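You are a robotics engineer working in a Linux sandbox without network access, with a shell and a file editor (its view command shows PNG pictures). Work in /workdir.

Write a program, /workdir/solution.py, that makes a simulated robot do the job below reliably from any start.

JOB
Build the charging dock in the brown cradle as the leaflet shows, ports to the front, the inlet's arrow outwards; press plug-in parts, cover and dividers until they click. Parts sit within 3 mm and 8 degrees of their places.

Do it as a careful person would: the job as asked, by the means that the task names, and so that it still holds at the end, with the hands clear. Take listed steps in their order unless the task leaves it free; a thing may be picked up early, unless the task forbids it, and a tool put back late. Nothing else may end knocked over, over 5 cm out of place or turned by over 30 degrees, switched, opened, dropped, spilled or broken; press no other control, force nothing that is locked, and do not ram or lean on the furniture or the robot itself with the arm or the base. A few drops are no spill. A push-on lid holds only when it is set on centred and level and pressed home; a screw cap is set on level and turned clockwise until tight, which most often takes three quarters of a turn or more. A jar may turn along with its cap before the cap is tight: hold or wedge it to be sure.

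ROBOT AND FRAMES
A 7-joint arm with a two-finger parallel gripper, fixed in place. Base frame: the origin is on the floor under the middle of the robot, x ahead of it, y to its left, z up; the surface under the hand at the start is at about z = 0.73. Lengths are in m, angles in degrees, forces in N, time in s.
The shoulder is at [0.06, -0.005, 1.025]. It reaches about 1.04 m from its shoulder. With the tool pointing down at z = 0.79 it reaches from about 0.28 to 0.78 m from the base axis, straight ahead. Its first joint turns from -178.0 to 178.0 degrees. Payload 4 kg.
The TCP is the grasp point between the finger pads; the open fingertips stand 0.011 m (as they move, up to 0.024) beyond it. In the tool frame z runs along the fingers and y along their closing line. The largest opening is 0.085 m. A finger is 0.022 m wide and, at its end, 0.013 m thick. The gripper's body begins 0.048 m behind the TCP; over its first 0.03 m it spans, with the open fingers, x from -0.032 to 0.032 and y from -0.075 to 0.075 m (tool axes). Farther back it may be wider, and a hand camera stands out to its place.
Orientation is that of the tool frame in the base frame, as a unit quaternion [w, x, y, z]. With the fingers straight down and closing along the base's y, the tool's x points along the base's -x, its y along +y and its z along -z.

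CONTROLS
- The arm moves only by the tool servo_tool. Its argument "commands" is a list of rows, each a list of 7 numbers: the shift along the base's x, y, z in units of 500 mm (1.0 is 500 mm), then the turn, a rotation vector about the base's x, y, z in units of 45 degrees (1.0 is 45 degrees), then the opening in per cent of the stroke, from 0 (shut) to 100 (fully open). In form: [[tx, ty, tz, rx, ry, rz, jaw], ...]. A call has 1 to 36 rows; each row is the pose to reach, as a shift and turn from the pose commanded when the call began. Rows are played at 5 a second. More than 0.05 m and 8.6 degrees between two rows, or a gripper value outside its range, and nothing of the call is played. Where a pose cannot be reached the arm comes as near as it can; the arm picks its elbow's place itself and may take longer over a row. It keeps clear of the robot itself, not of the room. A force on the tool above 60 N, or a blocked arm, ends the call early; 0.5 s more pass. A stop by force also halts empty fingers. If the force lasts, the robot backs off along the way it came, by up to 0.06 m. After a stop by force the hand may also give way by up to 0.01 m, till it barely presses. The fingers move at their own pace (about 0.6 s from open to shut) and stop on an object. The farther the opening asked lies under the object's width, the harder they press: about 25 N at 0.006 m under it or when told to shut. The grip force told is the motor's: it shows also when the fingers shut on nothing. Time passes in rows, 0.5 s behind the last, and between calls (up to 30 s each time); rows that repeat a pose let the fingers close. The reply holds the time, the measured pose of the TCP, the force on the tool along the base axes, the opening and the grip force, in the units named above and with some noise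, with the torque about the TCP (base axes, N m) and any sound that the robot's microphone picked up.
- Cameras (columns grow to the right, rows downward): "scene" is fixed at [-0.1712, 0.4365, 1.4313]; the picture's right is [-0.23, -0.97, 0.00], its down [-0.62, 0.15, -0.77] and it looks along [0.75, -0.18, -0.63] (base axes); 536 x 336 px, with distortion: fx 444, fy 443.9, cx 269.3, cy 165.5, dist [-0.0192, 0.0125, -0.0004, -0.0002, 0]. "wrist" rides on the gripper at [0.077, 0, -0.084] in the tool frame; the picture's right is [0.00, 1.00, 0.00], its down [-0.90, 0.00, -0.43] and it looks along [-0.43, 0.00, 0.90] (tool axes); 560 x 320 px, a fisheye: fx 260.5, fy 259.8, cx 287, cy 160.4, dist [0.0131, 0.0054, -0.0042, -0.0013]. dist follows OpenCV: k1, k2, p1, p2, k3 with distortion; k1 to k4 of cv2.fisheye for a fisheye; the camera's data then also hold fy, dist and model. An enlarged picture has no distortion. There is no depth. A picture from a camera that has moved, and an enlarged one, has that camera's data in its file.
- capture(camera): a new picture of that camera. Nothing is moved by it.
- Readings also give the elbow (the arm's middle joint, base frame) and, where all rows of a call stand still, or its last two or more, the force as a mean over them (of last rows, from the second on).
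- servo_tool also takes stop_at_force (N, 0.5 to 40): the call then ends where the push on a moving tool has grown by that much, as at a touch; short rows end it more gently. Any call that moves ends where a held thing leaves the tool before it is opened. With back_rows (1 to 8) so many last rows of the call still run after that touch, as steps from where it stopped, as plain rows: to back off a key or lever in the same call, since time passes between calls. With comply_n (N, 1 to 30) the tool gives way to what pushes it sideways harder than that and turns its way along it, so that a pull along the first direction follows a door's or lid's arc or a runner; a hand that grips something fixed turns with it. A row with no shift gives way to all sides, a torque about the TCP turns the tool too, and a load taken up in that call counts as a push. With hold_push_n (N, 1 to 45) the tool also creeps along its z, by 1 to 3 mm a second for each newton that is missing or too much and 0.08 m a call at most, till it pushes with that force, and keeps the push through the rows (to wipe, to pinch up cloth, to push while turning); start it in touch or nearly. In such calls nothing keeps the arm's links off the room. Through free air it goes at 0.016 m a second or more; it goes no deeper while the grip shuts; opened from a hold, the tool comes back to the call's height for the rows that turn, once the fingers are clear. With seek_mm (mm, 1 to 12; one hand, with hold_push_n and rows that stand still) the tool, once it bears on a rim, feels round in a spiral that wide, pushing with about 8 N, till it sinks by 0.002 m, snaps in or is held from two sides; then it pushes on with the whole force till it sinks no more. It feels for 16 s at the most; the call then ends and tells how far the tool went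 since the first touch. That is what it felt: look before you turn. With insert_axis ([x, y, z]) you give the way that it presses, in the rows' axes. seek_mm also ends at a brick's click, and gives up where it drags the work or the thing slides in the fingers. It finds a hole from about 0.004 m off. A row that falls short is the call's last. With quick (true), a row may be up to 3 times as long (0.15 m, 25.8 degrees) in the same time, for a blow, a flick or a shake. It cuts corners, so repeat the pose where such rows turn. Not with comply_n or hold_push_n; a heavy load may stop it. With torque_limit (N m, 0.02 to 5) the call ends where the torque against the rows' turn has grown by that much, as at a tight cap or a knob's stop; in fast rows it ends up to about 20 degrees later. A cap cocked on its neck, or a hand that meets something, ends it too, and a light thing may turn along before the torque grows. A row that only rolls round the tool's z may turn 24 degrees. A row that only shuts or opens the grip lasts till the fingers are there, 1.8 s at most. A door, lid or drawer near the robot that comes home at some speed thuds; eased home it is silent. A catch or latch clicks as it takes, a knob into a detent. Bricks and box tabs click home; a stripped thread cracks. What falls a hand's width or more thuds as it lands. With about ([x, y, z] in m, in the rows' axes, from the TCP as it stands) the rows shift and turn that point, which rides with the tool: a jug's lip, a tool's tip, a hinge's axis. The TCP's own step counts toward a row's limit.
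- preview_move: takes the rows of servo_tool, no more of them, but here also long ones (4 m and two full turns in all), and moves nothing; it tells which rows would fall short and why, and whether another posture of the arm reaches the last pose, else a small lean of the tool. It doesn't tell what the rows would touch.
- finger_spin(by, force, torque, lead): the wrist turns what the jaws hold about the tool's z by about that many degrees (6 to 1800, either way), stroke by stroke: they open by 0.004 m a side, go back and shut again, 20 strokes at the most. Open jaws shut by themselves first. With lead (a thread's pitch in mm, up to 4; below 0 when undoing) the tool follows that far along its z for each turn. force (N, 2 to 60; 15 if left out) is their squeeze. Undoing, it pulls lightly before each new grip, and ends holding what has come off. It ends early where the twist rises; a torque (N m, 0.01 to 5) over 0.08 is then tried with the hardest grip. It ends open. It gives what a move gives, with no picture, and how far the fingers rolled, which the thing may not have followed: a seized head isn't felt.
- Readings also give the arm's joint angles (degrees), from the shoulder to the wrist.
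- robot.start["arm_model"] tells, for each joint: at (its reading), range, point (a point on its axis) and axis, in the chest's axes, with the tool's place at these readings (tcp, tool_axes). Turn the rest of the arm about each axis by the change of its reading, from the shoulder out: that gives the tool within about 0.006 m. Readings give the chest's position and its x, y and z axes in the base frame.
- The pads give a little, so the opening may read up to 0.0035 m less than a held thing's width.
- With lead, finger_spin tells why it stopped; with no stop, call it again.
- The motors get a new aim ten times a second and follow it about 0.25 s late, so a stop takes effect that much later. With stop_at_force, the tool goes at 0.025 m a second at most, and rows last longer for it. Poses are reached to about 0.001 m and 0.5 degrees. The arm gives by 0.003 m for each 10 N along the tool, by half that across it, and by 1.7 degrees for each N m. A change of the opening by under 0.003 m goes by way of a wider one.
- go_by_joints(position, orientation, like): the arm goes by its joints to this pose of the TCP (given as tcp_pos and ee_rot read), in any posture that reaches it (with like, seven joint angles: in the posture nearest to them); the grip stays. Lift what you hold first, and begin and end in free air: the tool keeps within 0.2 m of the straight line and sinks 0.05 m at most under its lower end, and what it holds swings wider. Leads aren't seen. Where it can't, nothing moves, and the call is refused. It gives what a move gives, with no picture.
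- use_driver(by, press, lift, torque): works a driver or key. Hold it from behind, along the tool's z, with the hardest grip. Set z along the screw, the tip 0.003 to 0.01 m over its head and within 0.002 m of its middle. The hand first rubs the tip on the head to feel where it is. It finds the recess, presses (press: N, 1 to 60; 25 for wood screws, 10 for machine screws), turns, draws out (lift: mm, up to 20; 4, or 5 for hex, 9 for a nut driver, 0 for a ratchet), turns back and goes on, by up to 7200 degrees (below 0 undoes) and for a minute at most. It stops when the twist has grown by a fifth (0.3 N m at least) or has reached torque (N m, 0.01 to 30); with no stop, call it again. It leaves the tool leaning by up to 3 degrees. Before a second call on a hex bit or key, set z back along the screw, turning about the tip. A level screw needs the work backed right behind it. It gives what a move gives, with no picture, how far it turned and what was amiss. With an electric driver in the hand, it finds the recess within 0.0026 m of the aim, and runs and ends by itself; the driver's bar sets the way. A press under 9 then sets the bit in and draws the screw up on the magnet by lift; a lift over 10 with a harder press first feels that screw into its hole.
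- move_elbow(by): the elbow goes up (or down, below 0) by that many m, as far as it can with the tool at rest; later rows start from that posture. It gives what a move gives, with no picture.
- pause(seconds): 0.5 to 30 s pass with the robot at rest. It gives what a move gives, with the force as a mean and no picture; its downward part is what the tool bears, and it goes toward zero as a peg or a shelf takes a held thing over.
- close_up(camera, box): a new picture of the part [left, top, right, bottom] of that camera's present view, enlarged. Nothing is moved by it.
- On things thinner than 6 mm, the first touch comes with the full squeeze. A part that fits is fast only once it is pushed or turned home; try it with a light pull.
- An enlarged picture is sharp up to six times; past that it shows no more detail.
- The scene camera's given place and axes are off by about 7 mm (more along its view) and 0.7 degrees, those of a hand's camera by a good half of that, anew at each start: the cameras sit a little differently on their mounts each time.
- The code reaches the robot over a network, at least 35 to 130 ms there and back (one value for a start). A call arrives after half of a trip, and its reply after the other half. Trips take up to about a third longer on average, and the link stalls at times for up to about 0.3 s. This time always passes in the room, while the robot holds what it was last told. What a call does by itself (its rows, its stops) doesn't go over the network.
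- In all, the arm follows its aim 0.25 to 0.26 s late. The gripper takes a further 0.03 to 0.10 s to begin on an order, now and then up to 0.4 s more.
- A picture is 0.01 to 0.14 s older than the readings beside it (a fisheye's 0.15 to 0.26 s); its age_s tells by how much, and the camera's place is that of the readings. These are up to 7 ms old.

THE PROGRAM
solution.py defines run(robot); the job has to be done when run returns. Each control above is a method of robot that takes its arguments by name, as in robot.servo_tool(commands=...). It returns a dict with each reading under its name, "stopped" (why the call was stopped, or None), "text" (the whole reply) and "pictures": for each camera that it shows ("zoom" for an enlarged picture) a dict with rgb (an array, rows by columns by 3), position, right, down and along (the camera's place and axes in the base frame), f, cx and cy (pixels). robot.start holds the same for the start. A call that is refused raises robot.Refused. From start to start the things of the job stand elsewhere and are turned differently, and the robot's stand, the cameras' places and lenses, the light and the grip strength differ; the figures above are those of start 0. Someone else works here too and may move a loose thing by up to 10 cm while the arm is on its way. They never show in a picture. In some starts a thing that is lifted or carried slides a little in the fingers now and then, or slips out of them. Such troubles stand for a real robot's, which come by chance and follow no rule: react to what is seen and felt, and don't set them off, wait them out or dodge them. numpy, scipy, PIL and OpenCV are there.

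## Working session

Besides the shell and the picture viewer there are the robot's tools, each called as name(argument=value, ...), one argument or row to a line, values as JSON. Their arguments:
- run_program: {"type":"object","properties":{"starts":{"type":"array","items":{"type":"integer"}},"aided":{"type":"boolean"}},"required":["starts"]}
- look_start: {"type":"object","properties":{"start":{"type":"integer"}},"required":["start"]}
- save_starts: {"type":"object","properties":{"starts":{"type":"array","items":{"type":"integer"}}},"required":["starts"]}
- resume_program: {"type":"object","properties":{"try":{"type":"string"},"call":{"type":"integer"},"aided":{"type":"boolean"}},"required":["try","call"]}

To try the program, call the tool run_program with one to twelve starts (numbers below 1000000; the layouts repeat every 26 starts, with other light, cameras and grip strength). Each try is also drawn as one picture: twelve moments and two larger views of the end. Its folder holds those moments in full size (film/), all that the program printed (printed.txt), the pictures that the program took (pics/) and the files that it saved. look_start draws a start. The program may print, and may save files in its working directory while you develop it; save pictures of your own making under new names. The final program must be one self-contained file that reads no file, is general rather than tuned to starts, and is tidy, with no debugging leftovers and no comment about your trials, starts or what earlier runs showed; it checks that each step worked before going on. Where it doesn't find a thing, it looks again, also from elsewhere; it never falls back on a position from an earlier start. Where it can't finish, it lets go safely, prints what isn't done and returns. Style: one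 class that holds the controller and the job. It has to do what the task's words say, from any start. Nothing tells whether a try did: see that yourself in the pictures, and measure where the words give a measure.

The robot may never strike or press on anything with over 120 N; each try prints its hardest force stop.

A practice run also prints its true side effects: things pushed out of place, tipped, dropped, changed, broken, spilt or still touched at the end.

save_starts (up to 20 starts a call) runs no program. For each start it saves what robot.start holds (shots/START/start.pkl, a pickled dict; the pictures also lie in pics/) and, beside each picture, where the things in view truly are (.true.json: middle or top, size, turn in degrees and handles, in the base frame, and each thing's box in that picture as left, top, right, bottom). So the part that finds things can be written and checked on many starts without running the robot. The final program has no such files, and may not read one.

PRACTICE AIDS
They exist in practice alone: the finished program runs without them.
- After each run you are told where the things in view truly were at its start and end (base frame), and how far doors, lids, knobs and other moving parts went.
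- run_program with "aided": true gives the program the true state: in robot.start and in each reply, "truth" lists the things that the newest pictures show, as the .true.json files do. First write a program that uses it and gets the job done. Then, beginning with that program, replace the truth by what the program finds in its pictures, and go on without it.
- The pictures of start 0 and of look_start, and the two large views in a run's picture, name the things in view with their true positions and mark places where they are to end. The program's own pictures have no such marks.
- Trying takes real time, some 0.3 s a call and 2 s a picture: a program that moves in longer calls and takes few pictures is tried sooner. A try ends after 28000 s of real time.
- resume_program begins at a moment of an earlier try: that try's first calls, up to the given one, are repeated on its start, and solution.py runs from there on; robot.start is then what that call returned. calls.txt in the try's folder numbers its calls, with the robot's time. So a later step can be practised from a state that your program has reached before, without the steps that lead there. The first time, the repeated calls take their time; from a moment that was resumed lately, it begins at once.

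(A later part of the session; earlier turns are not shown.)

```bash
cd /workdir && cat dev/wedge.py dev/plan.py build.sh && cat src/15_arm*
```

```text
def run(robot):
    b = _begin(robot); x = robot.start['tcp_pos'][0]; which = PLAN[0 if x > 0.49 else 1 if x > 0.44 else 2]
    tray = flat(452.75, 339.25, 730, -45); b.bench = tray @ flat(110, 125); Ti = inverse(tray)
    b.unseen = placed(span(*WORK_AREA, (0, 50)), b.bench)
    def look(label):
        r = _WRAP.capture(camera='scene'); out = []
        for name, at in (('blue', (-61, -25, 20)), ('insul', (-94, 24, 20)), ('teal', (0, 24, 35))):
            xs = [t for t in r['truth'] if t['name'].startswith(name)]
            t = min(xs, key=lambda t: length(apply(Ti, np.multiply(t['centre'], 1000)) - at))
            out.append('%s %s y%d t%d' % (name, apply(Ti, np.multiply(t['centre'], 1000)).round(), t['yaw'], t['tilt']))
        _bi.print(which, label, *out, 'F', b.reply['ft_force'], 'M', b.reply['moment'], 'w %.1f' % b.width, bool(b.reply['stopped']), _re.findall('heard: (.*)', b.reply['text']))
    def tool(tip, R, width):
        options = [tray @ pose(np.subtract(tip, tip_of(width) * R[:, 2]), R @ turn(2, k)) for k in (0, 180)]
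        return min(options, key=lambda T: strain_of(b.arm, T)[0])
    def about(T, point, axis, angle):
        point = apply(tray, point)
        return pose(point, rotation(angle * tray[:3, axis])) @ pose(-point) @ T
    def come(T, opening):
        b.set_opening(opening); b.travel(shifted(T, (0, 0, 70))); b.move(shifted(T, (0, 0, 25))); b.feel(T, 5, 20); look('there')
    def leave():
        b.rise(40); look('left')
    def shut(to):
        b.set_opening(to); b.settle(); look('shut %g' % to)
    def lift():
        for n in range(3):
            b.rise(5, 20, stop_at_force=8); look('up')
    if which == 'squeeze':
        come(tool((-61, -36, 12.5), turn(0, 9) @ pointing(0, 0), 44), 50)
        shut(37); shut(33); shut(30); b.set_opening(48); leave()
    if which == 'topple':
        T = tool((-61, -45, 27), pointing(0, 0), 0); come(T, 0)
        for n in range(4):
            b.feel(shifted(b.aim, 4 * tray[:3, 1]), 6, 15); look('push')
        leave()
    if which == 'topple-':
        T = tool((-61, -8, 29), pointing(0, 0), 0); come(T, 0)
        for n in range(4):
            b.feel(shifted(b.aim, -4 * tray[:3, 1]), 6, 15); look('push')
        leave()
    if which in ('tilt', 'tilt-'):
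        s = 1 if which == 'tilt' else -1
        come(tool((-61, -26.8, 22), pointing(0, 0), 16), 28); shut(15.5)
        for n in range(3):
            b.move(about(b.aim, (-61, -25.6 + 7 * s, 14), 0, -10 * s), 20); look('tilt')
        lift(); b.set_opening(28); leave()
    if which in ('rock', 'soft'):
        come(tool((-61, -26.8, 20), pointing(90, 0), 18), 28); shut(17)
        for n in range(3 * (which == 'rock')):
            b.move(about(b.aim, (-70, -25.6, 14), 1, -10), 20); look('tilt')
        lift(); b.set_opening(28); leave()
    if which == 'twist':
        come(tool((-61, -26.8, 20), pointing(90, 0), 18), 28); shut(16)
        for n in range(3):
            b.move(about(b.aim, (-61, -25.6, 14), 2, 7), 20); look('twist')
        lift(); b.set_opening(28); leave()
    if which == 'press':
        come(tool((-61, -30, 36), pointing(0, 0), 0), 0)
        for f in (4, 8, 15):
            b.feel(shifted(b.aim, (0, 0, -8)), f, 10); look('press')
        leave()
PLAN=['squeeze','topple','tilt']
#!/bin/bash
cd /workdir; cat src/*.py $(for d in "$@"; do echo dev/$d.py; done) > solution.py; python3 -m py_compile solution.py && wc -l solution.py


# ---------------------------------------------------------------- arm and hand

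UPPER_ARM, FOREARM, WRIST_TO_TCP = 420.8, 314.3, 309.5
SWIVELS = np.array([0.0, 12, -12, 25, -25, 40, -40])
CAMERA_AXES = np.array([[0, 1, 0], [-0.9019, 0, -0.4319], [-0.4319, 0, 0.9019]]).T
CAMERA_ON_TOOL = pose((77, 0, -84), Rotation.from_matrix(CAMERA_AXES).as_matrix())
STROKE = 85.0


def turns(axis, degrees):
    """Rotation matrices about axis 0, 1 or 2, for an array of angles."""
    c, s = np.cos(np.radians(degrees)), np.sin(np.radians(degrees))
    i, j = (axis + 1) % 3, (axis + 2) % 3
    R = np.zeros(np.shape(degrees) + (3, 3))
    R[..., axis, axis], R[..., i, i], R[..., i, j], R[..., j, i], R[..., j, j] = 1, c, -s, s, c
    return R


def pointing(heading, pitch):
    """The tool's axes, with the camera behind it and the fingers pitched from straight down towards the heading."""
    return turn(2, heading) @ turn(1, -pitch) @ np.diag([-1.0, 1, -1])


def tool_at(arm, q):
    """The tool's pose at these joint angles, leaving out the links' small sideways offsets."""
    upper = turn(2, q[0]) @ turn(1, q[1])
    lower = upper @ turn(2, -q[2]) @ turn(1, q[3])
    R = lower @ turn(2, -q[4]) @ turn(1, q[5]) @ turn(2, 180 - q[6])
    return pose(arm.shoulder + UPPER_ARM * upper[:, 2] + FOREARM * lower[:, 2] + WRIST_TO_TCP * R[:, 2], R)


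def steered(arm, q, point):
    """Joint angles near these, changed at the shoulder and the elbow so that the TCP comes to a point."""
    main = np.eye(7)[[0, 1, 3]]
    for _ in range(6):
        at, *nudged = (tool_at(arm, q + step)[:3, 3] for step in (0, *main))
        q = q + np.clip(np.linalg.lstsq(np.transpose(nudged - at), point - at, rcond=None)[0], -15, 15) @ main
    return q


def postures(arm, tools, spare=5):
    """Joint angles for tool poses, one set for each elbow swivel and wrist flip, and the strain of each set.

    The strain is infinite unless all joints have so many degrees to spare and the arm stays ahead of the camera's mast.
    """
    tools = np.reshape(tools, (-1, 4, 4))
    wrist = tools[:, :3, 3] - WRIST_TO_TCP * tools[:, :3, 2] - arm.shoulder
    reach = np.linalg.norm(wrist, axis=1)

    def angle(cosine):
        return np.degrees(np.arccos(np.clip(cosine, -1, 1)))

    def euler(R):
        return (np.degrees(np.arctan2(R[..., 1, 2], R[..., 0, 2])), angle(R[..., 2, 2]),
                -np.degrees(np.arctan2(R[..., 2, 1], -R[..., 2, 0])))

    elbow = angle((reach ** 2 - UPPER_ARM ** 2 - FOREARM ** 2) / (2 * UPPER_ARM * FOREARM))[:, None]
    inner = angle((UPPER_ARM ** 2 + reach ** 2 - FOREARM ** 2) / (2 * UPPER_ARM * reach))[:, None]
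    line = turns(2, np.degrees(np.arctan2(wrist[:, 1], wrist[:, 0]))) @ turns(1, angle(wrist[:, 2] / reach))
    upper = line[:, None] @ turns(2, SWIVELS) @ turns(1, -inner)
    hand = (upper @ turns(1, elbow)).swapaxes(-1, -2) @ tools[:, None, :3, :3] @ turn(2, 180)
    q = np.stack([*euler(upper), elbow + 0 * SWIVELS, *euler(hand)], -1) * (1, 1, 1, 1, -1, 1, 1)
    q = np.concatenate([q, wrapped(q * (1, 1, 1, 1, 1, -1, 1) + (0, 0, 0, 0, 180, 0, 180))], 1)
    room = np.minimum(q - arm.limits[:, 0], arm.limits[:, 1] - q)
    room[..., 3] = np.minimum(q[..., 3] - 10, arm.limits[3, 1] - q[..., 3])
    ahead = np.tile(np.minimum(UPPER_ARM * upper[..., 0, 2], wrist[:, :1]), 2) + arm.shoulder[0]
    room = np.concatenate([room, np.abs(q[..., 5:6]) - 6, np.abs(q[..., 1:2]), 5 + ahead[..., None] / 4], -1)
    strain = np.maximum(20 - room, 0).sum(-1) / 15 + np.tile(np.abs(SWIVELS), 2) / 40 + np.abs(q[..., 4]) / 150
    fit = (room.min(-1) > spare) & (np.hypot(wrist[:, 0], wrist[:, 1]) > 205 + 5 * spare)[:, None]
    return q, np.where(fit, strain, np.inf)


def strain_of(arm, tools):
    """How hard it is to hold each pose; infinite where it is out of reach."""
    return postures(arm, tools)[1].min(1)


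def tip_of(opening):
    """How far the fingertips stand beyond the TCP."""
    return 24.2 - 57.15 + np.sqrt(57.15 ** 2 - (opening / 2 - 6.2) ** 2)


def span(x, y, z):
    """A box from its ranges."""
    return box(np.mean([x, y, z], 1), np.abs(np.diff([x, y, z])[:, 0]))


WRIST = np.vstack([span((-32, 32), (-40, 40), (-100, -48)), span((-45, 45), (-46, 46), (-360, -98)),
                   span((38, 99), (-18, 18), (-130, -84)), span((-55, -30), (-25, 25), (-123, -82)),
                   span((38, 80), (-48, 48), (-170, -135))])


def finger_boxes(opening, shut_to=None):
    """The room that the fingers and their links take while they go from one opening to a smaller one."""
    shut_to = opening if shut_to is None else shut_to
    a, b, tip, back = shut_to / 2, opening / 2, max(tip_of(shut_to), tip_of(opening)), tip_of(opening)
    links = span((-20, 20), (-63 - 0.3 * b, 63 + 0.3 * b), (-100, -42))
    return np.vstack([span((-wide, wide), (side * inner, side * outer), depth) for side in (-1, 1)
                      for wide, inner, outer, depth in ((11, a, b + 8, (tip - 6, tip)), (11, a, b + 13.5, (back - 38, tip - 5)),
                                                        (20, a, b + 33, (back - 50, tip - 38)),
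                                                        (14, a + 25, b + 37, (back - 50, tip - 29)),
                                                        (20, a, 50 + 0.6 * b, (-48, tip - 46)))] + [links])


def hand_boxes(opening, shut_to=None):
    return np.vstack([finger_boxes(opening, shut_to), WRIST])


def camera_of(picture):
    axes = np.array([picture['right'], picture['down'], picture['along']]).T
    return pose(1000 * np.array(picture['position']), Rotation.from_matrix(axes).as_matrix())


def outlook(point, heading, slant, distance, up):
    """The tool's pose for looking at a point, so that it lies some degrees above the picture's middle."""
    R = pointing(heading, slant + up - np.degrees(np.arccos(CAMERA_ON_TOOL[2, 2])))
    return pose(point - distance * pointing(heading, slant)[:, 2] - R @ CAMERA_ON_TOOL[:3, 3], R)


def drawn_back(tools):
    """The tool's poses with its fingers just clear of what they would grip."""
    return tools @ flat(0, 0, -28)


def hovering(tools):
    """The tool's poses from which it goes to a grip."""
    return flat(0, 0, 18) @ drawn_back(tools)
```

```bash
cd /workdir && cat src/25_models.py && cat src/40_grips.py
```

```text
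# ---------------------------------------------------------------- the things on the bench
# Each has its origin in the middle of its foot, x to the right and y to the back as it sits in the dock.

SIDES = (-1, 1)
FRONT, BACK, DOWN = (0, -1, 0), (0, 1, 0), (0, 0, -1)
PORT_COLOURS = ('blue', 'orange', 'blue', 'blue', 'orange')
PORT_XS = (-50, -25, 0, 25, 50)
SLOT_XS = (-66, -22, 22, 66)
TRAY_SLOTS = [(-143.5, 17.1, 4.2)] + [(41 * i, 13.2, 3.6) for i in (-0.5, 0.5, 1.5, 2.5, 3.5)]


def port_shape(colour, wide, high):
    """A module with its blade below and its connector in front."""
    mouth = [(a * wide / 2, -9, 18.4 + b * high / 2) for a, b in ((-1, -1), (1, -1), (1, 1), (-1, 1))]
    return make_shape(2.5, block(0, 0, 18, 14, 6, 26, 0.8), block(0, 0, 12, 2.4, 0, 6, 0.2), figure(mouth, FRONT),
                      solid((-wide / 2, wide / 2), (-9, -7), (18.4 - high / 2, 18.4 + high / 2)),
                      coat(colour, 18, 14, 6, 26, count=2), paint(colour, (-3, 0, 3), 7, 18.4, BACK, 2),
                      paint(colour, (-3, 0, 3), -9, 18.4, FRONT, -2),
                      *[paint('gold', (-3, 3), 1.2 * s, 2.5, (0, s, 0), 0.5) for s in SIDES],
                      *[paint(colour, (-3, 3), 1.2 * s, 2.5, (0, s, 0), -0.5) for s in SIDES],
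                      paint(colour, (-3, 0, 3), 0, 0, DOWN, -2), paint('rough', (-4, 0, 4), (-1, 1), 26, weight=-1.5),
                      paint('rough', (-3, 3), 7, (16, 20), BACK, -1), skin=colour)


def divider_shape():
    """A plate with round upper corners and a tab below."""
    arc = [(11 + 12 * np.cos(a), 42 + 12 * np.sin(a)) for a in np.radians(np.linspace(0, 90, 5))]
    line, plate = [(23, 6), *arc, *[(-y, z) for y, z in arc[::-1]], (-23, 6)], solid((-2.5, 2.5), (-17, 17), (6, 54))
    for a, b in zip(line, line[1:] + line[:1]):
        out = unit(np.array([0, b[1] - a[1], a[0] - b[0]]))
        plate.edges += [(np.array([2.5 * s, *a]), np.array([2.5 * s, *b]), np.array([s, 0.0, 0]), out, 0.0) for s in SIDES]
        if min(a[1], b[1]) > 30:
            plate.spots.append(((0, *np.mean([a, b], 0)), out, 'teal', 1.0))
    faces = [part for s in SIDES for part in (paint('teal', 2.5 * s, (-19, 0, 19), (10, 28, 46), (s, 0, 0), 0.5),
                                              paint('teal', 2.5 * s, (-10, 10), 3, (s, 0, 0), 0.5),
                                              paint('teal', 0, (-20, 20), 1, (s, 0, 0), -1))]
    return make_shape(3, plate, solid((-2.5, 2.5), (-23, 23), (6, 47)), block(0, 0, 4.5, 30, 0, 6), *faces, skin='teal')


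SLOPE = pose((0, 0, 3.4), turn(0, 60))
SHEET = apply(SLOPE, [(-210, 2, 0), (210, 2, 0), (210, 297, 0), (-210, 297, 0)])

SHAPES = dict(
    leaflet=make_shape(
        8, figure(SHEET, SLOPE[:3, 2]), piece(placed(span((-210, 210), (0, 297), (-250, 0)), SLOPE)),
        *[paint('white', (-203, 203), s / 2, 3.4 + 0.866 * s, SLOPE[:3, 2]) for s in (8, 40, 80, 120)],
        paint('green', (-222, 222), (0, 20), 0), paint('green', (-200, -160, 160, 200), -8, 0)),
    cradle=make_shape(
        6, block(0, 0, 222, 90, 0, 16, 0.3, 'top', False), rim(0, 0, 189.6, 59.6, 14), rim(0, -39, 50.2, 9.2, 16),
        solid((-111, 111), (-45, 45), (0, 8)), *[solid((-111, 111), (29.8 * s, 45 * s), (8, 16)) for s in SIDES],
        *[solid((94.8 * s, 111 * s), (-30, 30), (8, 16)) for s in SIDES],
        paint('brown', np.linspace(-106, 106, 11), 39, 16), paint('brown', (-106, -80, -50, 50, 80, 106), -39, 16),
        paint('brown', (-106, 106), (-20, 0, 20), 16), paint('brown', (-70, -25, 25, 70), 0, 8),
        paint('brown', (-22, 0, 22), -39, 16, weight=-1)),
    tray=make_shape(
        6, block(0, 0, 345, 110, 0, 14, 0, 'top'), rim(-140.7, 24, 19.6, 25.6, 14),
        rim(-46.9, 24, 12, 31.5, 14), *[rim(x, -33, 19.6, 15.7, 14) for x in (-102.5, -61.5)],
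        *[rim(x, -33, length, width, 14) for x, length, width in TRAY_SLOTS],
        paint('beige', np.linspace(-167, 167, 9), (-50, -12, 50), 14),
        paint('beige', np.linspace(-160, 160, 5), (-63, 63), 14, weight=-0.5),
        paint('beige', (-181, 181), (-40, 0, 40), 14, weight=-1)),
    case=make_shape(
        4, block(0, 0, 188, 58, 0, 11, 0.8, 'top', False), block(0, 0, 183.2, 53.4, 11, 17.5, 0, 'top', False),
        rim(5, 0, 131, 47.2, 16.3), rim(-65.5, 0, 3.6, 47.2, 16.3), rim(-79.5, 0, 19.5, 25, 16.3),
        rim(83.2, 0, 11.6, 30.9, 16.3), solid((-94, 94), (-29, 29), (0, 4)),
        *[solid((-94, 94), (23.6 * s, 29 * s), (0, 11)) for s in SIDES],
        *[solid((-91.6, 91.6), (23.6 * s, 26.7 * s), (11, 17.5)) for s in SIDES],
        *[solid(x, (-24, 24), (0, 17.5)) for x in ((-91.6, -89.3), (-69.7, -67.3), (-63.7, -60.5), (70.5, 77.4), (89, 91.6))],
        *[solid(x, (y * s, 24 * s), (0, 17.5)) for s in SIDES for x, y in (((-90, -69), 12.5), ((77, 90), 15.5))],
        paint('grey', np.linspace(-50, 60, 6), (-12, 12), 7), paint('grey', (-88, -76, 74, 88), (-22, 22), 17.5),
        paint('grey', np.linspace(-60, 60, 5), (-26, 26), 17.5),
        *[paint('steel', np.linspace(-85, 85, 7), 29 * s, 5.5, (0, s, 0), 0.7) for s in SIDES]),
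    board=make_shape(
        3, block(0, 0, 130, 46, 0, 1.6, 0, 'top'), *[block(x, -15.5, 19, 9, 1.6, 9, 0.4, 'above') for x in PORT_XS],
        *[rim(x, -15.5, 12.8, 3.3, 7.9) for x in PORT_XS], block(-50.8, 12.6, 23, 10, 1.6, 9.3, 0.4, 'above'),
        block(0, 11, 16, 20.5, 1.6, 17.6, 1.5, 'above'), block(0, 11, 23.7, 14, 1.6, 16.3, 0.3, 'above'),
        *[block(26 * s, 12.5, 10, 4, 1.6, 13.6, 0.5, 'above') for s in SIDES], solid((40, 63), (7, 19), (1.6, 15)),
        *[paint(c, (x - 7, x + 7), (-19, -12), 9) for x, c in zip(PORT_XS, PORT_COLOURS)],
        paint('red', (-59, -43), (9, 16), 9.3), paint('yellow', (-4, 4), (5, 11, 17), 17.6)),
    cover=make_shape(
        4, block(0, 0, 188, 58, 0, 36, 0, 'above'), *[rim(x, 0, 5.75, 30.75, 35.2) for x in SLOT_XS],
        paint('white', (-89, -78, -44, 0, 44, 78, 89), (-24, 0, 24), 36), paint('white', SLOT_XS, (-8, 8), 36, weight=-1),
        *[paint('pale', (-88, -72, 72, 88), 29 * s, (5, 31), (0, s, 0), 0.7) for s in SIDES],
        paint('recess', np.add(PORT_XS, 5), -29, 17.5, FRONT, 3), paint('recess', np.subtract(PORT_XS, 5), 29, 17.5, BACK, -3)),
    blue=port_shape('blue', 13.2, 5.5),
    orange=port_shape('orange', 8.5, 3.2),
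    fuse=make_shape(2.5, block(0, 0, 22, 11, 6, 25, 0.8), block(0, 0, 16, 3, 0, 6, 0.2), coat('red', 22, 11, 6, 25, count=2),
                    *[paint('red', (-4, 4), 1.5 * s, 2.5, (0, s, 0), -1) for s in SIDES],
                    paint('red', (-4, 0, 4), 0, 0, DOWN, -2), skin='red'),
    sink=make_shape(
        2.5, block(0, 0, 18, 14, 0, 18, 0.3, solid=False), solid((-9, 9), (-7, 7), (0, 26)),
        *[block(3.36 * i - 8.4, 0, 1.2, 14, 18, 26, 0, 'above', False) for i in range(6)],
        figure([(-6.6, -3.9, 0), (6.6, -3.9, 0), (6.6, 3.9, 0), (-6.6, 3.9, 0)], DOWN), paint('rough', (-5, 0, 5), (-3, 3), 0, DOWN),
        paint('fins', (-6, -2, 2, 6), (-4, 0, 4), 26), paint('rough', (-4, 4), (-3, 3), 26, weight=0.7),
        *[paint(sign, (-5, 0, 5), 7 * s, (20.5, 23.5), (0, s, 0), weight) for s in SIDES for sign, weight in (('fins', 1), ('rough', 0.5))],
        *[paint('rough', (-4, 4), 7 * s, (6, 12), (0, s, 0), -1) for s in SIDES],
        *[paint('rough', 9 * s, (-2, 2), (6, 12), (s, 0, 0), -1) for s in SIDES]),
    inlet=make_shape(
        2.5, block(0, 0, 18.6, 24, 0, 25.6, 0.5), figure([(-6.4, 0, 25.6), (4.1, 5.5, 25.6), (4.1, -5.5, 25.6)]),
        coat('dark', 18.6, 24, 0, 25.6, count=2), paint('mark', -3, (-4, 4), 25.6, weight=-2),
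        paint('mark', 2.6, (-3, 0, 3), 25.6, weight=2), paint('mark', (-3, -0.5), 0, 25.6, weight=2),
        paint('mark', (-2, 0, 2), (-1, 1), 0, DOWN, -2), paint('slate', 0, (-9, 9), 0, DOWN), skin='dark'),
    fan=make_shape(2.5, block(0, 0, 10, 30, 0, 30, 0.5), coat('dark', 10, 30, 0, 30, count=2),
                   paint('slate', (-2, 2), (-6, 0, 6), 30), skin='dark'),
    wall=make_shape(3, block(0, 0, 3, 46, 0, 33.5, 0.3), coat('yellow', 3, 46, 8, 33.5), skin='yellow'),
    divider=divider_shape())

LARGE = ('tray', 'case', 'cover', 'board')
BLADED = ('blue', 'orange', 'fuse')
PLATES = ('wall', 'divider')

# What gives each kind away: a colour, at about this height and over about this size.
SIGNS_OF = dict(tray=('beige', 14, 80), cover=('white', 36, 50), case=('grey', 8, 50), board=('yellow', 17, 14), blue=('blue', 17, 16),
                orange=('orange', 20, 16), fuse=('red', 20, 14), inlet=('dark', 24, 20), fan=('slate', 30, 13),
                sink=('fins', 27, 14), wall=('yellow', 14, 35), divider=('teal', 18, 45))


def seat(kind, host, x, y, z, depth, clicks=False, yaw=0):
    """A place for a part in its host's frame; the part slides in over this depth."""
    return Record(kind=kind, host=host, pose=flat(x, y, z, yaw), depth=depth, clicks=clicks)


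STEPS = [seat('case', 'cradle', 0, 0, 8, 8), seat('board', 'case', 5, 0, 7.2, 10.3),
         seat('fan', 'case', 83.2, 0, 4, 13.5), seat('wall', 'case', -65.5, 0, 3.6, 13.9), seat('inlet', 'case', -79.5, 0, 4, 13.5),
         *[seat('sink', 'board', x, 12.5, 1.9, 11.7, True) for x in (-26, 26)], seat('fuse', 'board', -50.8, 12.6, 3.3, 6, True),
         *[seat(colour, 'board', x, -15.5, 3, 6, True) for colour, x in zip(PORT_COLOURS, PORT_XS)],
         seat('cover', 'case', 0, 0, 11, 6.5, True), *[seat('divider', 'cover', x, 0, 30, 6, True) for x in SLOT_XS]]
STANDS = [seat('wall', 'tray', -94, 24, 5, 9), *[seat('divider', 'tray', 47 * i, 24, 8, 6) for i in range(4)],
          seat('fuse', 'tray', TRAY_SLOTS[0][0], -33, 8, 6), *[seat(kind, 'tray', -94, 24, 8, 6, yaw=90) for kind in BLADED],
          *[seat(colour, 'tray', x, -33, 8, 6) for colour in ('blue', 'orange') for x, _, _ in TRAY_SLOTS]]
COUNTS = dict(cover=1, case=1, board=1, blue=3, orange=2, fuse=1, inlet=1, fan=1, sink=2, wall=1, divider=4)
EITHER_WAY = ('fan', 'wall', 'sink', 'fuse', 'divider')
TELLING_AXES = dict(cover=1, blue=1, orange=1, inlet=2)

# The workplace, seen from the cradle: the table, the room's wall and the chargers under test.
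TABLE = span((-700, 900), (-260, 330), (-40, 0))
FURNITURE = np.vstack([span((-700, 900), (270, 400), (0, 900)), span((345, 900), (90, 320), (0, 110)),
                       span((360, 900), (-40, 90), (0, 30))])
LABEL = span((-25, 25), (-43.5, -34.5), (15.9, 16))
TABLE_HEIGHT = 730.0
WORK_AREA = ((-390, 365), (-248, 215))
STATIONS = ((0, -10, 0), (-270, 70, 0), (-260, -130, 0), (-20, -150, 0), (240, -140, 0), (230, 20, 0))
BY_CRADLE = dict(cradle=np.eye(4), tray=flat(-110, -125), leaflet=flat(0, 61.3))
BENCH = make_shape(
    20, block(0, 0, 222, 90, 0, 16, 0, 'top'), block(-110, -125, 345, 110, 0, 14, 0, 'top'),
    paint('brown', np.linspace(-100, 100, 7), (-30, 0, 34), 14, weight=2),
    paint('beige', np.linspace(-270, 50, 8), (-168, -140), 14),
    paint('green', np.linspace(-270, 100, 8), -208, 0), paint('green', (135, 200), (-40, 20), 0),
    *[paint('white', np.linspace(-190, 190, 6), 60 + s / 2, 0.866 * s, (0, -0.866, 0.5)) for s in (30, 150, 260)])


# ---------------------------------------------------------------- grips

PAD = np.array([(x, 0, z) for x in np.arange(-10, 11, 2) for z in np.arange(-23.25, 0, 1.5)])
PAD_CELL = 3.0
MARGINS = (6.0, 3.0, 1.7)

# The boxes by which the large parts are held, with the middle of their weight.
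HANDLES = dict(case=(np.vstack([span((-25, 25), (-26.7, 26.7), (12, 17.5)), span((-25, 25), (-29, 29), (0, 12))]), (0, 0, 7)),
               cover=(span((-25, 25), (-29, 29), (0, 36)), (0, 0, 24)),
               board=(np.vstack([span((-11.85, 11.85), (4, 18), (1.6, 16.3)), span((-8, 8), (0.75, 21.25), (1.6, 16.8))]), (0, 4, 5)))


def grip_set(rows, own=NO_BOXES, rough=False):
    """Grips from rows of (the tool's pose in the part's frame, width, weakness); own are the part's boxes to keep off."""
    tools, widths, weakness = map(np.array, zip(*rows))
    return Record(tools=tools, widths=widths, weakness=weakness, own=own, rough=rough)


def grazing_grips(shape):
    """Ways to pinch a flat-lying plate by its side edges, with a corner of each fingertip just over the floor."""
    thickness, width, tall = shape.size
    for side, pitch, height in itertools.product(SIDES, (0, 30, 45, 60), (25, 30, 37)):
        R = turn(2, 90 - 90 * side) @ turn(1, 90 + pitch)
        corner = np.array([side * (thickness / 2 - 0.7), 0, height])
        if height < tall - 3:
            yield pose(corner + 11 * R[:, 0] - tip_of(width) * R[:, 2], R), width, 3 + abs(height - tall / 2) / 20


@functools.cache
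def grips_of(kind):
    """The ways to pinch a kind of part between two of its faces."""
    shape = SHAPES[kind]
    handle, weight_at = HANDLES.get(kind, (shape.boxes, shape.boxes[0, :3]))
    hull, rows = corners(handle).reshape(-1, 3), []
    axes = dict(case=(1,), cover=(1,), board=(0, 1)).get(kind, range(3))
    for axis, pitch in itertools.product(axes, range(0, 360, 15)):
        R = np.roll(np.eye(3), axis - 1, 0) @ turn(1, pitch)
        if kind in LARGE and R[2, 2] > -0.7:
            continue
        low, high = (hull @ R[:, 2]).min(), (hull @ R[:, 2]).max()
        depths = np.arange(low + 4.5, min(high + 2, low + 26), 1.75)
        sideways = weight_at @ R[:, 0] + np.array([0, -3, 3, -7, 7] + [-12, 12] * (kind == 'board'))
        tips = np.array([(x, 0, z) for x in sideways for z in depths]) @ R.T
        over = (np.delete(np.abs((tips[:, None] + PAD @ R.T)[:, :, None] - handle[:, :3]) - handle[:, 3:6], axis, 3) < 0).all(3)
        faces = [np.where(over, s * handle[:, axis] + handle[:, 3 + axis], -99).max(2) for s in SIDES]
        outer = [face.max(1) for face in faces]
        touch = (faces[0] > outer[0][:, None] - 0.3) & (faces[1] > outer[1][:, None] - 0.3) & over.any(2)
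        for tip, patch, left, right in zip(tips, touch, *outer):
            if patch.sum() * PAD_CELL >= 15 and not (kind == 'divider' and 10 < left + right < 40):
                tip[axis], middle = (right - left) / 2, PAD[patch].mean(0)
                lever = np.linalg.norm(np.delete(tip + R @ middle - weight_at, axis) * (1, 1))
                weakness = 70 / (patch.sum() * PAD_CELL) + 0.05 * abs(middle[0]) + lever * (0.1 if kind in LARGE else 0.02)
                rows.append((pose(tip - tip_of(left + right) * R[:, 2], R), left + right, weakness))
    if kind in PLATES:
        rows += grazing_grips(shape)
    rows += [(T @ flat(0, 0, 0, 180), width, weakness) for T, width, weakness in rows]
    return grip_set(rows, shape.boxes[gaps(shape.boxes, handle) > -3] if kind == 'board' else NO_BOXES)


def grabs_of(shape, T):
    """Rough ways to pinch a small part as it lies, with the pads askew to its faces and, where they slant, above its foot."""
    rows, headroom = [], apply(T, shape.boxes[0, :3])[2] - apply(T, shape.hull)[:, 2].min()
    for heading, pitch, roll in itertools.product(range(0, 360, 12), range(-60, 61, 15), range(-30, 31, 10)):
        axes = pointing(heading, pitch) @ turn(0, roll)
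        R = T[:3, :3].T @ axes
        across, (x, _, z) = shape.hull @ R[:, 1], shape.boxes[0, :3] @ R
        width, skew = np.ptp(across), np.degrees(np.arccos(min(np.abs(R[:, 1]).max(), 1)))
        for beyond in (0, 2.5, 5):
            too_low = 2 + 11 * abs(axes[2, 0]) - beyond * axes[2, 2] - headroom
            aside = np.clip(too_low / axes[2, 0], -8, 8) if pitch and too_low > 0 else 0
            rows.append((pose(R @ (x + aside, across.min() + width / 2, z + beyond - tip_of(width)), R), width,
                         skew / 6 + 6 / (beyond + 1.5) + abs(aside) / 4))
    return grip_set(rows, rough=True)


def grabs_across(shape):
    """Rough ways to pinch a large part across its length, by two edges if need be."""
    rows, section = [], shape.hull * (0, 1, 1)
    for roll, heading, pitch in itertools.product(range(-150, 151, 6), (0, 180), (-25, 0, 25)):
        R = turn(0, roll) @ pointing(heading, pitch)
        _, across, depth = (section @ R).T
        ends = [depth[side * across > (side * across).max() - 1.5].min() for side in SIDES]
        width, skew = np.ptp(across), abs((roll + 45) % 90 - 45)
        middle = R @ (shape.middle @ R[:, 0], across.min() + width / 2, max(ends) - tip_of(width))
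        if np.ptp(ends) < 26:
            rows += [(pose(middle + beyond * R[:, 2] + (x, 0, 0), R), width, skew / 8 + abs(x) / 12 + 12 / beyond)
                     for beyond in (4, 8) for x in (0, -20, 20, -40, 40)]
    return grip_set(rows, rough=True)


@functools.cache
def hand_round(width, margin):
    return hand_boxes(min(width + 2 * margin, STROKE), width)


def room_for(tools, widths, margin, around):
    """The clearance of the hand at each of many poses, with its fingers a margin away from widths."""
    hands = np.reshape([hand_round(width, margin) for width in widths.round(1)], (-1, *hand_round(0, 0).shape))
    return gaps(placed(hands, tools).reshape(-1, 15), around, 7).reshape(hands.shape[:2]).min(1)


def grip_costs(arm, grips, T, around, among=True):
    """For each grip on a part at a pose: its cost (infinite where it cannot be), the fingers' margin and the arm's posture."""
    tools, around = T @ grips.tools, np.vstack([around, placed(grips.own, T)])
    costs, best, joints = np.full(len(tools), np.inf), np.zeros(len(tools)), np.zeros((len(tools), 7))
    index = np.nonzero((tools[:, 2, 2] < -0.2) & among)[0]
    q, strain = postures(arm, tools[index])
    joints[index] = q[np.arange(len(index)), strain.argmin(1)]
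    on_the_way = [strain_of(arm, poses) for poses in (hovering(tools[index]), flat(0, 0, 45) @ tools[index])]
    strain = np.max([strain.min(1), *on_the_way], 0) + 3 * (1 + tools[index, 2, 2])
    open_yet = np.isfinite(strain)
    for margin in MARGINS:
        index, strain = index[open_yet], strain[open_yet]
        if not len(index):
            break
        room = np.minimum(room_for(tools[index], grips.widths[index], margin, around), margin)
        cost = np.where(room > 0.3, 3 / (np.abs(room) + 0.3) + strain, np.inf)
        best[index] = np.where(cost < costs[index], margin, best[index])
        costs[index] = np.minimum(cost, costs[index])
        open_yet = (room < 0.6 * margin) & (room > 1 - margin)
    return costs, best, joints


def rake_starts(shape, T, way, chance):
    """Poses of the shut hand just behind a piece of a thing, from which it can rake the thing along a level way, and their costs."""
    pieces, across = corners(placed(shape.boxes, T)), np.cross((0, 0, 1), way)
    middle, bottoms = apply(T, shape.middle) @ across, np.maximum(pieces[..., 2].min(1), pieces[..., 2].min() + 1.5)
    tall = np.maximum(pieces[..., 2].max(1) - bottoms, 0)
    chosen = chance.choice(len(pieces), 24000, p=tall / tall.sum())
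    heading, pitch, roll, height, aside = chance.uniform((0, 0, 0, 0.1, -5), (360, 68, 360, 0.7, 5), (len(chosen), 5)).T
    R = turns(2, heading) @ turns(1, 180 - pitch) @ turns(2, roll)
    fingers = [(11 * a, b * (8 if back < 5 else 13.5), tip_of(0) - back) for a in SIDES for b in SIDES for back in range(0, 37, 3)]
    piece, points = pieces[chosen], fingers @ R.swapaxes(1, 2)
    z = bottoms[chosen] + height * tall[chosen] - points[..., 2].min(1)
    low = points[..., 2] + z[:, None] < piece[..., 2].max(1, keepdims=True) + 1
    behind = (piece @ way).min(1) - np.where(low, points @ way, -np.inf).max(1) - 3
    line = np.clip(middle, (piece @ across).min(1) + 4, (piece @ across).max(1) - 4) + aside
    tools = np.tile(np.eye(4), (len(R), 1, 1))
    tools[:, :3, :3] = R
    tools[:, :3, 3] = np.column_stack([behind, line - np.average(points @ across, 1, low), z]) @ np.array([way, across, (0, 0, 1)])
    askew = np.abs(across @ R[:, :, :2] / np.hypot(R[:, 0, :2], R[:, 1, :2])).min(1)
    return tools, 4 * height + 3 * (1 + R[:, 2, 2]) + 3 * askew + 8 * np.abs(line - middle) / shape.size.max()
```

```bash
cd /workdir && ls runs | tail -5; ls runs/033*/ ; grep -h squeeze runs/03[23]*/*/printed.txt runs/03[23]*/printed.txt 2>/dev/null | cut -c1-260
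```

```text
031_start77
031_start79
033_start2
033_start28
033_start54
runs/033_start2/:
calls.txt
film
film.png
pics
printed.txt
solution.py
texts.txt
trace.txt

runs/033_start28/:
calls.txt
film
film.png
pics
printed.txt
solution.py
texts.txt
trace.txt

runs/033_start54/:
calls.txt
film
film.png
pics
printed.txt
solution.py
texts.txt
trace.txt
squeeze there blue [-60. -25.  21.] y135 t4 insul [-94.  24.  21.] y-45 t0 teal [ 0. 24. 35.] y-45 t0 F [-0.2, 1.4, 0.1] M [0.02, 0.0, -0.02] w 50.5 False []
squeeze shut 37 blue [-63. -25.  21.] y135 t1 insul [-95.  23.  23.] y-45 t1 teal [-1. 23. 36.] y-45 t1 F [-1.4, -1.9, 5.0] M [0.51, -0.37, -0.03] w 38.5 False []
squeeze shut 33 blue [-63. -25.  22.] y135 t7 insul [-96.  23.  24.] y-45 t2 teal [-2. 23. 37.] y-45 t2 F [-0.8, 1.6, -0.3] M [-0.2, -0.01, 0.04] w 38.7 False []
squeeze shut 30 blue [-62. -44.  25.] y150 t121 insul [-96.  25.  21.] y-45 t0 teal [-2. 26. 35.] y-45 t0 F [-2.0, -2.6, 0.2] M [-0.02, 0.06, -0.02] w 30.7 False []
squeeze left blue [-61. -49.  22.] y151 t90 insul [-96.  25.  21.] y-45 t0 teal [-2. 26. 35.] y-45 t0 F [0.0, -0.5, -0.4] M [0.01, 0.02, -0.02] w 47.8 False []
```

```bash
cd /workdir && cat dev/log.py | head -120; sed -n 266,322p src/60_job.py; ls shots | head -50 | tr '\n' ' '
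```

```text
import pickle, time, re as _re, traceback as _tb, builtins as _bi
np.set_printoptions(suppress=True, linewidth=200, precision=2)
_LOG, _VIEWS, _T0, _B, _STATES = [], [], time.time(), [], {}
_TRACE = open('trace.txt', 'w')
_NAMES = {'dock case':'case','main board':'board','mains inlet':'inlet','insulating wall':'wall','small fan':'fan','fuse carrier':'fuse','heat sink':'sink','blue port module':'blue','orange port module':'orange','dock cover':'cover','teal divider':'divider'}
def trace(*a):
    _bi.print('%4.0f' % (_B[0].reply['t'] if _B else 0), *a, file=_TRACE, flush=True)
def print(*a):
    trace('!!', *a)
    if str(a[0]).startswith(('Not', 'The dock')): _bi.print(*a)
def differ(A, B, frame=None, at=(0, 0, 0)):
    R = (A if frame is None else frame)[:3, :3]
    d = R.T @ (apply(B, at) - apply(A, at)); r = R.T @ rotation_vector(B[:3, :3] @ A[:3, :3].T)
    return '(%.1f %.1f %.1f | %.1f %.1f %.1f)' % (*d, *r)
def true_slide(kind, T, tool):
    c = apply(T, SHAPES[kind].middle)
    xs = [x for x in _WRAP.truth or () if _NAMES.get(x['name']) == kind]
    if not xs: return None
    x = min(xs, key=lambda x: np.linalg.norm(np.array(x['centre']) * 1000 - c)); e = tool[:3, :3].T @ (np.array(x['centre']) * 1000 - c)
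    if np.linalg.norm(e) > 30: return None
    return '%s tilt %d%s' % (e.round(1), x['tilt'], ' SLID' if np.linalg.norm(e) > 1.8 or abs(x['tilt'] - tilt_of(T)) > 3.5 else '')
_snap = DockBuilder.snap
_make_view = make_view
def make_view(rgb, *a, **k):
    v = _make_view(rgb, *a, **k); v.hand = a[5] if len(a) > 5 else NO_BOXES
    return v
def _flush():
    if _VIEWS: _LOG[-1]['items'] = getattr(_VIEWS.pop(), 'items', None)
def _snap2(self, point, size):
    _flush()
    v = _snap(self, point, size)
    _LOG.append(dict(png=cv2.imencode('.jpg', v.rgb, [cv2.IMWRITE_JPEG_QUALITY, 95, cv2.IMWRITE_JPEG_SAMPLING_FACTOR, cv2.IMWRITE_JPEG_SAMPLING_FACTOR_444])[1], tool=v.tool, mount=self.mount, f=v.f, middle=v.middle, distance=v.distance, hand=v.hand,
                     width=self.width, point=point, size=size, joints=self.joints, t=self.reply['t'], truth=_WRAP.truth, call=_WRAP.n, state=_state(self),
                     things=[(t.kind, t.pose, bool(t.seat)) for t in self.things], held=self.held and (self.held.kind, self.held.in_hand)))
    v.number = len(_LOG) - 1; _VIEWS.append(v)
    return v
DockBuilder.snap = _snap2
_fit_part = DockBuilder.fit_part
def _fit_part2(self, step):
    n = [step is s for s in STEPS].index(True)
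    trace('=== step', n, step.kind, 'call', _WRAP.n, 'real %.0f' % (time.time() - _T0))
    _STATES[_WRAP.n] = _state(self)
    if _LOG: _save()
    return _fit_part(self, step)
DockBuilder.fit_part = _fit_part2
_persist = DockBuilder.persist
def _persist2(self, task, *a, tries):
    def guarded(*a):
        try: return task(*a)
        except (Trouble, self.robot.Refused): raise
        except Exception as e:
            trace('CRASH', _tb.format_exc()); raise Trouble(repr(e))
    return _persist(self, guarded, *a, tries=tries)
DockBuilder.persist = _persist2
def _save(**k):
    _flush()
    pickle.dump(dict(views=_LOG, states=_STATES, **k), open('log.pkl', 'wb'))
class _Wrap:
    """Counts calls and writes those in contact to the trace."""
    def __init__(s, robot): s.r = robot; s.start = robot.start; s.Refused = robot.Refused; s.n = 0; s.truth = None; s.texts = open('texts.txt', 'w')
    def __getattr__(s, name):
        def call(**k):
            r = getattr(s.r, name)(**k)
            s.n += 1
            s.truth = r.get('truth', s.truth)
            _bi.print('#%d' % s.n, name, {a: (len(b), np.round(np.multiply(b[-1], (500, 500, 500, 45, 45, 45, .85)), 1).tolist()) if a == 'commands' else b for a, b in k.items() if a not in ('box',)}, '\n', r.get('text'), file=s.texts, flush=True)
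            goal = getattr(_B[0], 'goal', None) if _B else None
            heard = _re.findall('heard: (.*)', r.get('text', ''))
            if 'tcp_pos' in r and name != 'close_up' and (r.get('stopped') or heard or 'short' in r['text'] or 'seek_mm' in k):
                d = goal is not None and (1000 * np.array(r['tcp_pos']) - goal[:3, 3]).round(1)
                why = (r.get('stopped') or '').split(': ', 1)[-1]
                trace('  #%d' % s.n, name[:5], *['%s%s' % (a[:4], b) for a, b in k.items() if a in ('stop_at_force', 'hold_push_n', 'seek_mm')], 'at', d, 'F %.0f' % np.linalg.norm(r['ft_force']), 'w %.1f' % (1000 * r['width']), 'touch' if 'as much as' in why else why[:70], *heard, 'SHORT' * ('short' in r['text']))
            return r
        return call
def _state(b):
    return pickle.dumps({k: v for k, v in dict(vars(b), held=b.held and [t is b.held for t in b.things].index(True), things=[dict(vars(t), shape=None, seat=t.seat and 1 + [t.seat is s for s in STEPS].index(True)) for t in b.things]).items() if k not in ('robot', 'reply', 'lens') and not callable(v)})
def _begin(robot):
    global _WRAP
    _WRAP = _Wrap(robot)
    if 'wrist' not in robot.start.get('pictures', {}):
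        _WRAP.start = dict(_START, **{k: v for k, v in robot.start.items() if k != 'pictures'}, pictures=robot.capture(camera='wrist')['pictures'])
    b = DockBuilder(_WRAP); _B.append(b)
    if 'STATE' in globals():
        import base64
        d = pickle.loads(base64.b64decode(STATE)); keep = {k: getattr(b, k) for k in ('tool', 'aim', 'joints', 'width')}
        blank = vars(b.things[0]); vars(b).update(d); vars(b).update(keep)
        b.things = [Record(**{**blank, **t, 'shape': SHAPES[t['kind']], 'seat': t['seat'] and STEPS[t['seat'] - 1]}) for t in d['things']]
        b.held = None if d['held'] is None else b.things[d['held']]
    return b
def run(robot):
    b = _begin(robot)
    try:
        if 'STATE' in globals():
            b.find_workplace = lambda: None
            _fit = b.fit_part
            b.fit_part = lambda step: None if any(t.seat is step for t in b.things) else _fit(step)
        b.build()
    except Exception:
        trace(_tb.format_exc()); _bi.print(_tb.format_exc()[-300:])
    import resource; trace('end real %.0f cpu %.0f MB %d' % (time.time() - _T0, time.process_time(), resource.getrusage(resource.RUSAGE_SELF).ru_maxrss // 1024))
    _save()
_START = {'arm_model': {'point': [[0.06, 0.0, -0.1284], [0.0598, -0.0054, 0.0], [0.1688, -0.0162, 0.1797], [0.2749, -0.0156, 0.3615], [0.4333, 0.1108, 0.3122], [0.5153, 0.1725, 0.2862], [0.5152, 0.1727, 0.1187]], 'range': [[-175.0, 175.0], [-126.0, 126.0], [-175.0, 175.0], [2.0, 145.0], [-175.0, 175.0], [-117.0, 117.0], [-175.0, 175.0]]}, 'chest position': [0.0001, 0.0002, 1.0247]}
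            views[i].append(self.look(middles[i], 280, 260, slant, views[i], room=40))
        self.surveyed = [Record(camera=v[-1].camera, tool=v[-1].tool) for v in views]
        return [view for pair in views for view in pair[-2:]]

    # ------------------------------------------------------------ knowing where things are

    def all_of(self, *kinds):
        return [thing for thing in self.things if thing.kind in kinds]

    def one(self, kind):
        return self.all_of(kind)[0]

    def loose(self, *kinds):
        return [thing for thing in self.all_of(*kinds or COUNTS) if not thing.seat]

    def seek(self, kind, count, views, area, *but, guesses=()):
        """Up to count things of a kind in views of an area, apart from the known ones; guesses are poses that they may be near."""
        level = ('cradle', 'tray') + ('case', 'cover') * (kind not in LARGE)
        bases = [t for t in self.things if t.pose is not None and (t.kind in level or t.seat) and not any(t is o for o in but)]
        ground = [placed(TABLE, self.bench)] + [placed(t.shape.boxes, t.pose) for t in bases]
        firm = ground[:1] + [boxes for t, boxes in zip(bases, ground[1:]) if t.kind in ('cradle', 'case') and kind != 'cover']
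        loose = self.boxes_of_things(*bases, *but)
        taken = [loose, placed(FURNITURE, self.bench)]
        taken += [grown(boxes, -1) for t, boxes in zip(bases, ground[1:]) if t.seat and t.kind not in LARGE and kind != 'cover']
        seats = [s for s in STANDS + STEPS if s.host == 'tray' or self.one(s.host).seat] if kind in PLATES else []
        slots = [[place.pose @ pose(R=turn(1, lean)) for lean in (0, -7, 7, -14, 14)] for place in self.places_for(seats, kind, False)
                 if gap(placed(SHAPES[kind].boxes, place.pose), self.boxes_of_things(*self.all_of(*LARGE, 'cradle'), *but)) > 0]
        world = Record(ground=np.vstack(ground), firm=np.vstack(firm), loose=loose, taken=np.vstack(taken), slots=slots,
                       screens=self.obstacles(*but)[1:], mirages=self.mirages.get(kind, ()), guesses=guesses)
        alike = self.boxes_of_things(*but, *(t for t in self.things if t.kind != kind))
        alike = np.vstack([alike, placed(LABEL, self.bench)]) if kind == 'sink' else alike
        return search(kind, count, [masked(view, alike) for view in views], area, world)

    def find_workplace(self):
        """Finds the cradle, the tray and the leaflet, calibrates the hand's camera on them and takes stock."""
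        self.bench = self.find_bench()
        if self.bench is None:
            raise Trouble('the cradle was not found')
        cradle, tray, leaflet = map(self.one, BY_CRADLE)
        for thing in (cradle, tray, leaflet):
            thing.pose = self.bench @ BY_CRADLE[thing.kind]
        self.unseen = placed(span(*WORK_AREA, (0, 65)), self.bench)
        views = self.survey()
        views.append(self.look(apply(tray.pose, (0, 20, 14)), 240, 250, slant=52, room=25))
        for thing in (cradle, tray):
            thing.pose = climb(thing.shape, nearby(thing.shape, thing.pose, views), views, (5, 2.5), 1)[0]
        for reach in (8, 5, 8, 5):
            self.mount = calibrate([cradle, tray], views, self.mount, (reach, 0.75 * reach, 3.5, 3, 2, 1.2, 0.8))
            borne_out = min(support(t.shape, t.pose, views_of(t.shape, t.pose, views)) for t in (cradle, tray))
            trace('calibrated', differ(CAMERA_ON_TOOL, self.mount), '%.2f' % borne_out)
            if reach < 8 and borne_out > 0.65:
                break
        if borne_out < 0.55:
            raise Trouble("the hand's camera could not be calibrated")
        self.bench = cradle.pose
        guesses = nearby(leaflet.shape, self.bench @ BY_CRADLE['leaflet'], views)
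        leaflet.pose = best_fit(leaflet.shape, guesses, views, NO_BOXES, LEVEL, (5, 3, 1.5))[1]
0 1 10 11 12 13 14 15 16 17 18 19 2 26 27 28 3 4 5 54 6 7 8 9 
```

```bash
cd /workdir && cat src/10_geom.py; cat lib.py | head -80
```

```text
import functools
import itertools
from types import SimpleNamespace as Record

import cv2
import numpy as np
from scipy import ndimage
from scipy.spatial.transform import Rotation

cv2.setNumThreads(1)


# ---------------------------------------------------------------- geometry

def turn(axis, degrees):
    """Rotation matrix about axis 0, 1 or 2."""
    c, s = np.cos(np.radians(degrees)), np.sin(np.radians(degrees))
    i, j = (axis + 1) % 3, (axis + 2) % 3
    R = np.eye(3)
    R[i, i], R[i, j], R[j, i], R[j, j] = c, -s, s, c
    return R


def pose(p=(0, 0, 0), R=np.eye(3)):
    T = np.eye(4)
    T[:3, :3], T[:3, 3] = R, p
    return T


def flat(x, y, z=0.0, yaw=0.0):
    """A level pose."""
    return pose((x, y, z), turn(2, yaw))


def inverse(T):
    return pose(-T[:3, :3].T @ T[:3, 3], T[:3, :3].T)


def apply(T, points):
    return np.asarray(points, float) @ T[:3, :3].T + T[:3, 3]


def shifted(T, d):
    return pose(T[:3, 3] + d, T[:3, :3])


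def rotation(vector):
    """Rotation matrix of a rotation vector in degrees."""
    return Rotation.from_rotvec(vector, degrees=True).as_matrix()


def rotation_vector(R):
    return Rotation.from_matrix(R).as_rotvec(degrees=True)


def angle_between(A, B):
    return np.degrees(np.arccos(np.clip((np.sum(A[:3, :3] * B[:3, :3]) - 1) / 2, -1, 1)))


def tilt_of(T):
    return np.degrees(np.arccos(np.clip(T[2, 2], -1, 1)))


def wrapped(degrees):
    return (degrees + 180) % 360 - 180


def dot(a, b):
    return np.einsum('...i,...i', a, b)


def length(v):
    return np.sqrt(dot(v, v))


def unit(v):
    return v / np.maximum(length(v), 1e-9)[..., None]


# A set of boxes is an array of rows: middle (3), half sizes (3), axes (3 x 3, row by row).

SIGNS = np.array(list(itertools.product((-1.0, 1.0), repeat=3)))
NO_BOXES = np.zeros((0, 15))


def box(middle, size, R=np.eye(3)):
    return np.concatenate([middle, np.divide(size, 2), np.ravel(R)])[None]


def placed(boxes, T):
    """Boxes moved by a pose; or each of several sets of boxes moved by its own pose."""
    R = T[..., None, :3, :3]
    middles, axes = (R @ boxes[..., :3, None])[..., 0] + T[..., None, :3, 3], R @ boxes[..., 6:].reshape(*boxes.shape[:-1], 3, 3)
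    return np.concatenate([middles, boxes[..., 3:6], axes.reshape(*boxes.shape[:-1], 9)], -1)


def grown(boxes, by):
    return np.hstack([boxes[:, :3], boxes[:, 3:6] + by, boxes[:, 6:]])


def corners(boxes):
    axes = boxes[:, 6:].reshape(-1, 3, 3)
    return boxes[:, None, :3] + (SIGNS * boxes[:, None, 3:6]) @ axes.transpose(0, 2, 1)


def gaps(first, second, far=25.0):
    """For each of the first boxes, its distance from the second ones by separating axes; below 0 where they overlap."""
    least = np.full(len(first), float(far))
    spans = [(np.abs(b[:, 6:].reshape(-1, 3, 3)) @ b[:, 3:6, None])[..., 0] for b in (first, second)]
    for other, reach in zip(second, spans[1]):
        near = np.nonzero((np.abs(first[:, :3] - other[:3]) - spans[0] - reach).max(1) < least)[0]
        if len(near):
            A, B = first[near, 6:].reshape(-1, 3, 3).transpose(0, 2, 1), other[6:].reshape(3, 3).T
            across = np.cross(A[:, :, None], B).reshape(-1, 9, 3)
            across = np.where(np.linalg.norm(across, axis=2, keepdims=True) > 0.05, unit(across), A[:, :1])
            axes = np.concatenate([A, np.broadcast_to(B, A.shape), across], 1)
            room = (np.abs(axes @ (first[near, :3] - other[:3])[..., None])
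                    - np.abs(axes @ A.transpose(0, 2, 1)) @ first[near, 3:6, None] - np.abs(axes @ B.T) @ other[3:6, None])
            least[near] = np.minimum(least[near], room.max((1, 2)))
    return least


def gap(first, second, far=25.0):
    """The least distance between two sets of boxes."""
    return gaps(*sorted((first, second), key=len, reverse=True), far).min(initial=far)


def hidden(points, eye, boxes):
    """Which points have one of the boxes between them and the eye."""
    if not len(points):
        return np.zeros(0, bool)
    axes = boxes[:, 6:].reshape(-1, 3, 3)
    start = np.einsum('bi,bij->jb', eye - boxes[:, :3], axes)[..., None]

    def crossed(these, ends, margin):
        way, half = axes[these].transpose(2, 0, 1) @ (ends - eye).T + 1e-9, boxes[these, 3:6].T[..., None] + margin
        a, b = (-half - start[:, these]) / way, (half - start[:, these]) / way
        enter, leave = np.minimum(a, b).max(0), np.maximum(a, b).min(0)
        return (enter < leave) & (enter < 1) & (leave > 0)

    middle = points.mean(0, keepdims=True)
    near = crossed(slice(None), middle, length(points - middle).max())[:, 0]
    return crossed(near, points, 0).any(0)
import pickle,json,glob,time,sys,os
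open('/workdir/tmp/all.py','w').write(''.join(open(_f).read() for _f in sorted(glob.glob('/workdir/src/*.py'))))
exec(compile(open('/workdir/tmp/all.py').read(),'/workdir/tmp/all.py','exec'))
def trace(*a): print(*a)
def differ(A, B, frame=None, at=(0, 0, 0)):
    R = (A if frame is None else frame)[:3, :3]
    d = R.T @ (apply(B, at) - apply(A, at)); r = R.T @ rotation_vector(B[:3, :3] @ A[:3, :3].T)
    return '(%.1f %.1f %.1f | %.1f %.1f %.1f)' % (*d, *r)
from mont import mont
np.set_printoptions(suppress=True,linewidth=170,precision=2)
def true_cradle(s):
    w=[x for x in json.load(open(f'/workdir/shots/{s%26}/pics/000_scene.true.json'))['things'] if x['name']=='insulating wall'][0]
    return flat(w['centre'][0]*1000,w['centre'][1]*1000,730,w['yaw'])@flat(204.35,100.9)
class _Lazy:
    def __init__(s,L,mount): s.L=L; s.mount=mount
    def __len__(s): return len(s.L)
    def __getitem__(s,i):
        if isinstance(i,slice): return [s[k] for k in range(len(s.L))[i]]
        l=s.L[i]; rgb=cv2.imdecode(l['png'],1); v=make_view(rgb,l['tool']@(l['mount'] if s.mount is None else s.mount),l['f'],*l['middle'],l['distance'],l['hand'])
        v.rgb=rgb; v.tool=l['tool']; v.log=l; v.number=i; return v
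def load_log(run,mount=None):
    d=pickle.load(open(f'/workdir/runs/{run}/log.pkl','rb')); d['views']=_Lazy(d['views'],mount); return Record(**d)
def draw(v,items=(),text=None,mask=False):
    im=v.rgb[:,:,::-1].copy()
    if mask: im[v.covered>0,2]=150
    for sh,T in items:
        for p in outline(sh,T,v).pixels: cv2.circle(im,tuple(int(round(c*16)) for c in p),14,(0,255,255),-1,cv2.LINE_AA,4)
    if text: cv2.putText(im,str(text),(4,18),0,0.6,(255,0,255),2)
    return im

def restore(state,s=0):
    st=pickle.load(open(f'/workdir/shots/0/start.pkl','rb')); b=DockBuilder(Record(start=st)); d=pickle.loads(state)
    vars(b).update(d); b.things=[Record(**dict({"laid":False,"last":None,"searches":0,"rakes":0,**t},shape=SHAPES[t['kind']],seat=t['seat'] and STEPS[t['seat']-1])) for t in d['things']]
    b.held=None if d['held'] is None else b.things[d['held']]
    return b

def yaw_of(T): return np.degrees(np.arctan2(T[1, 0], T[0, 0]))
```

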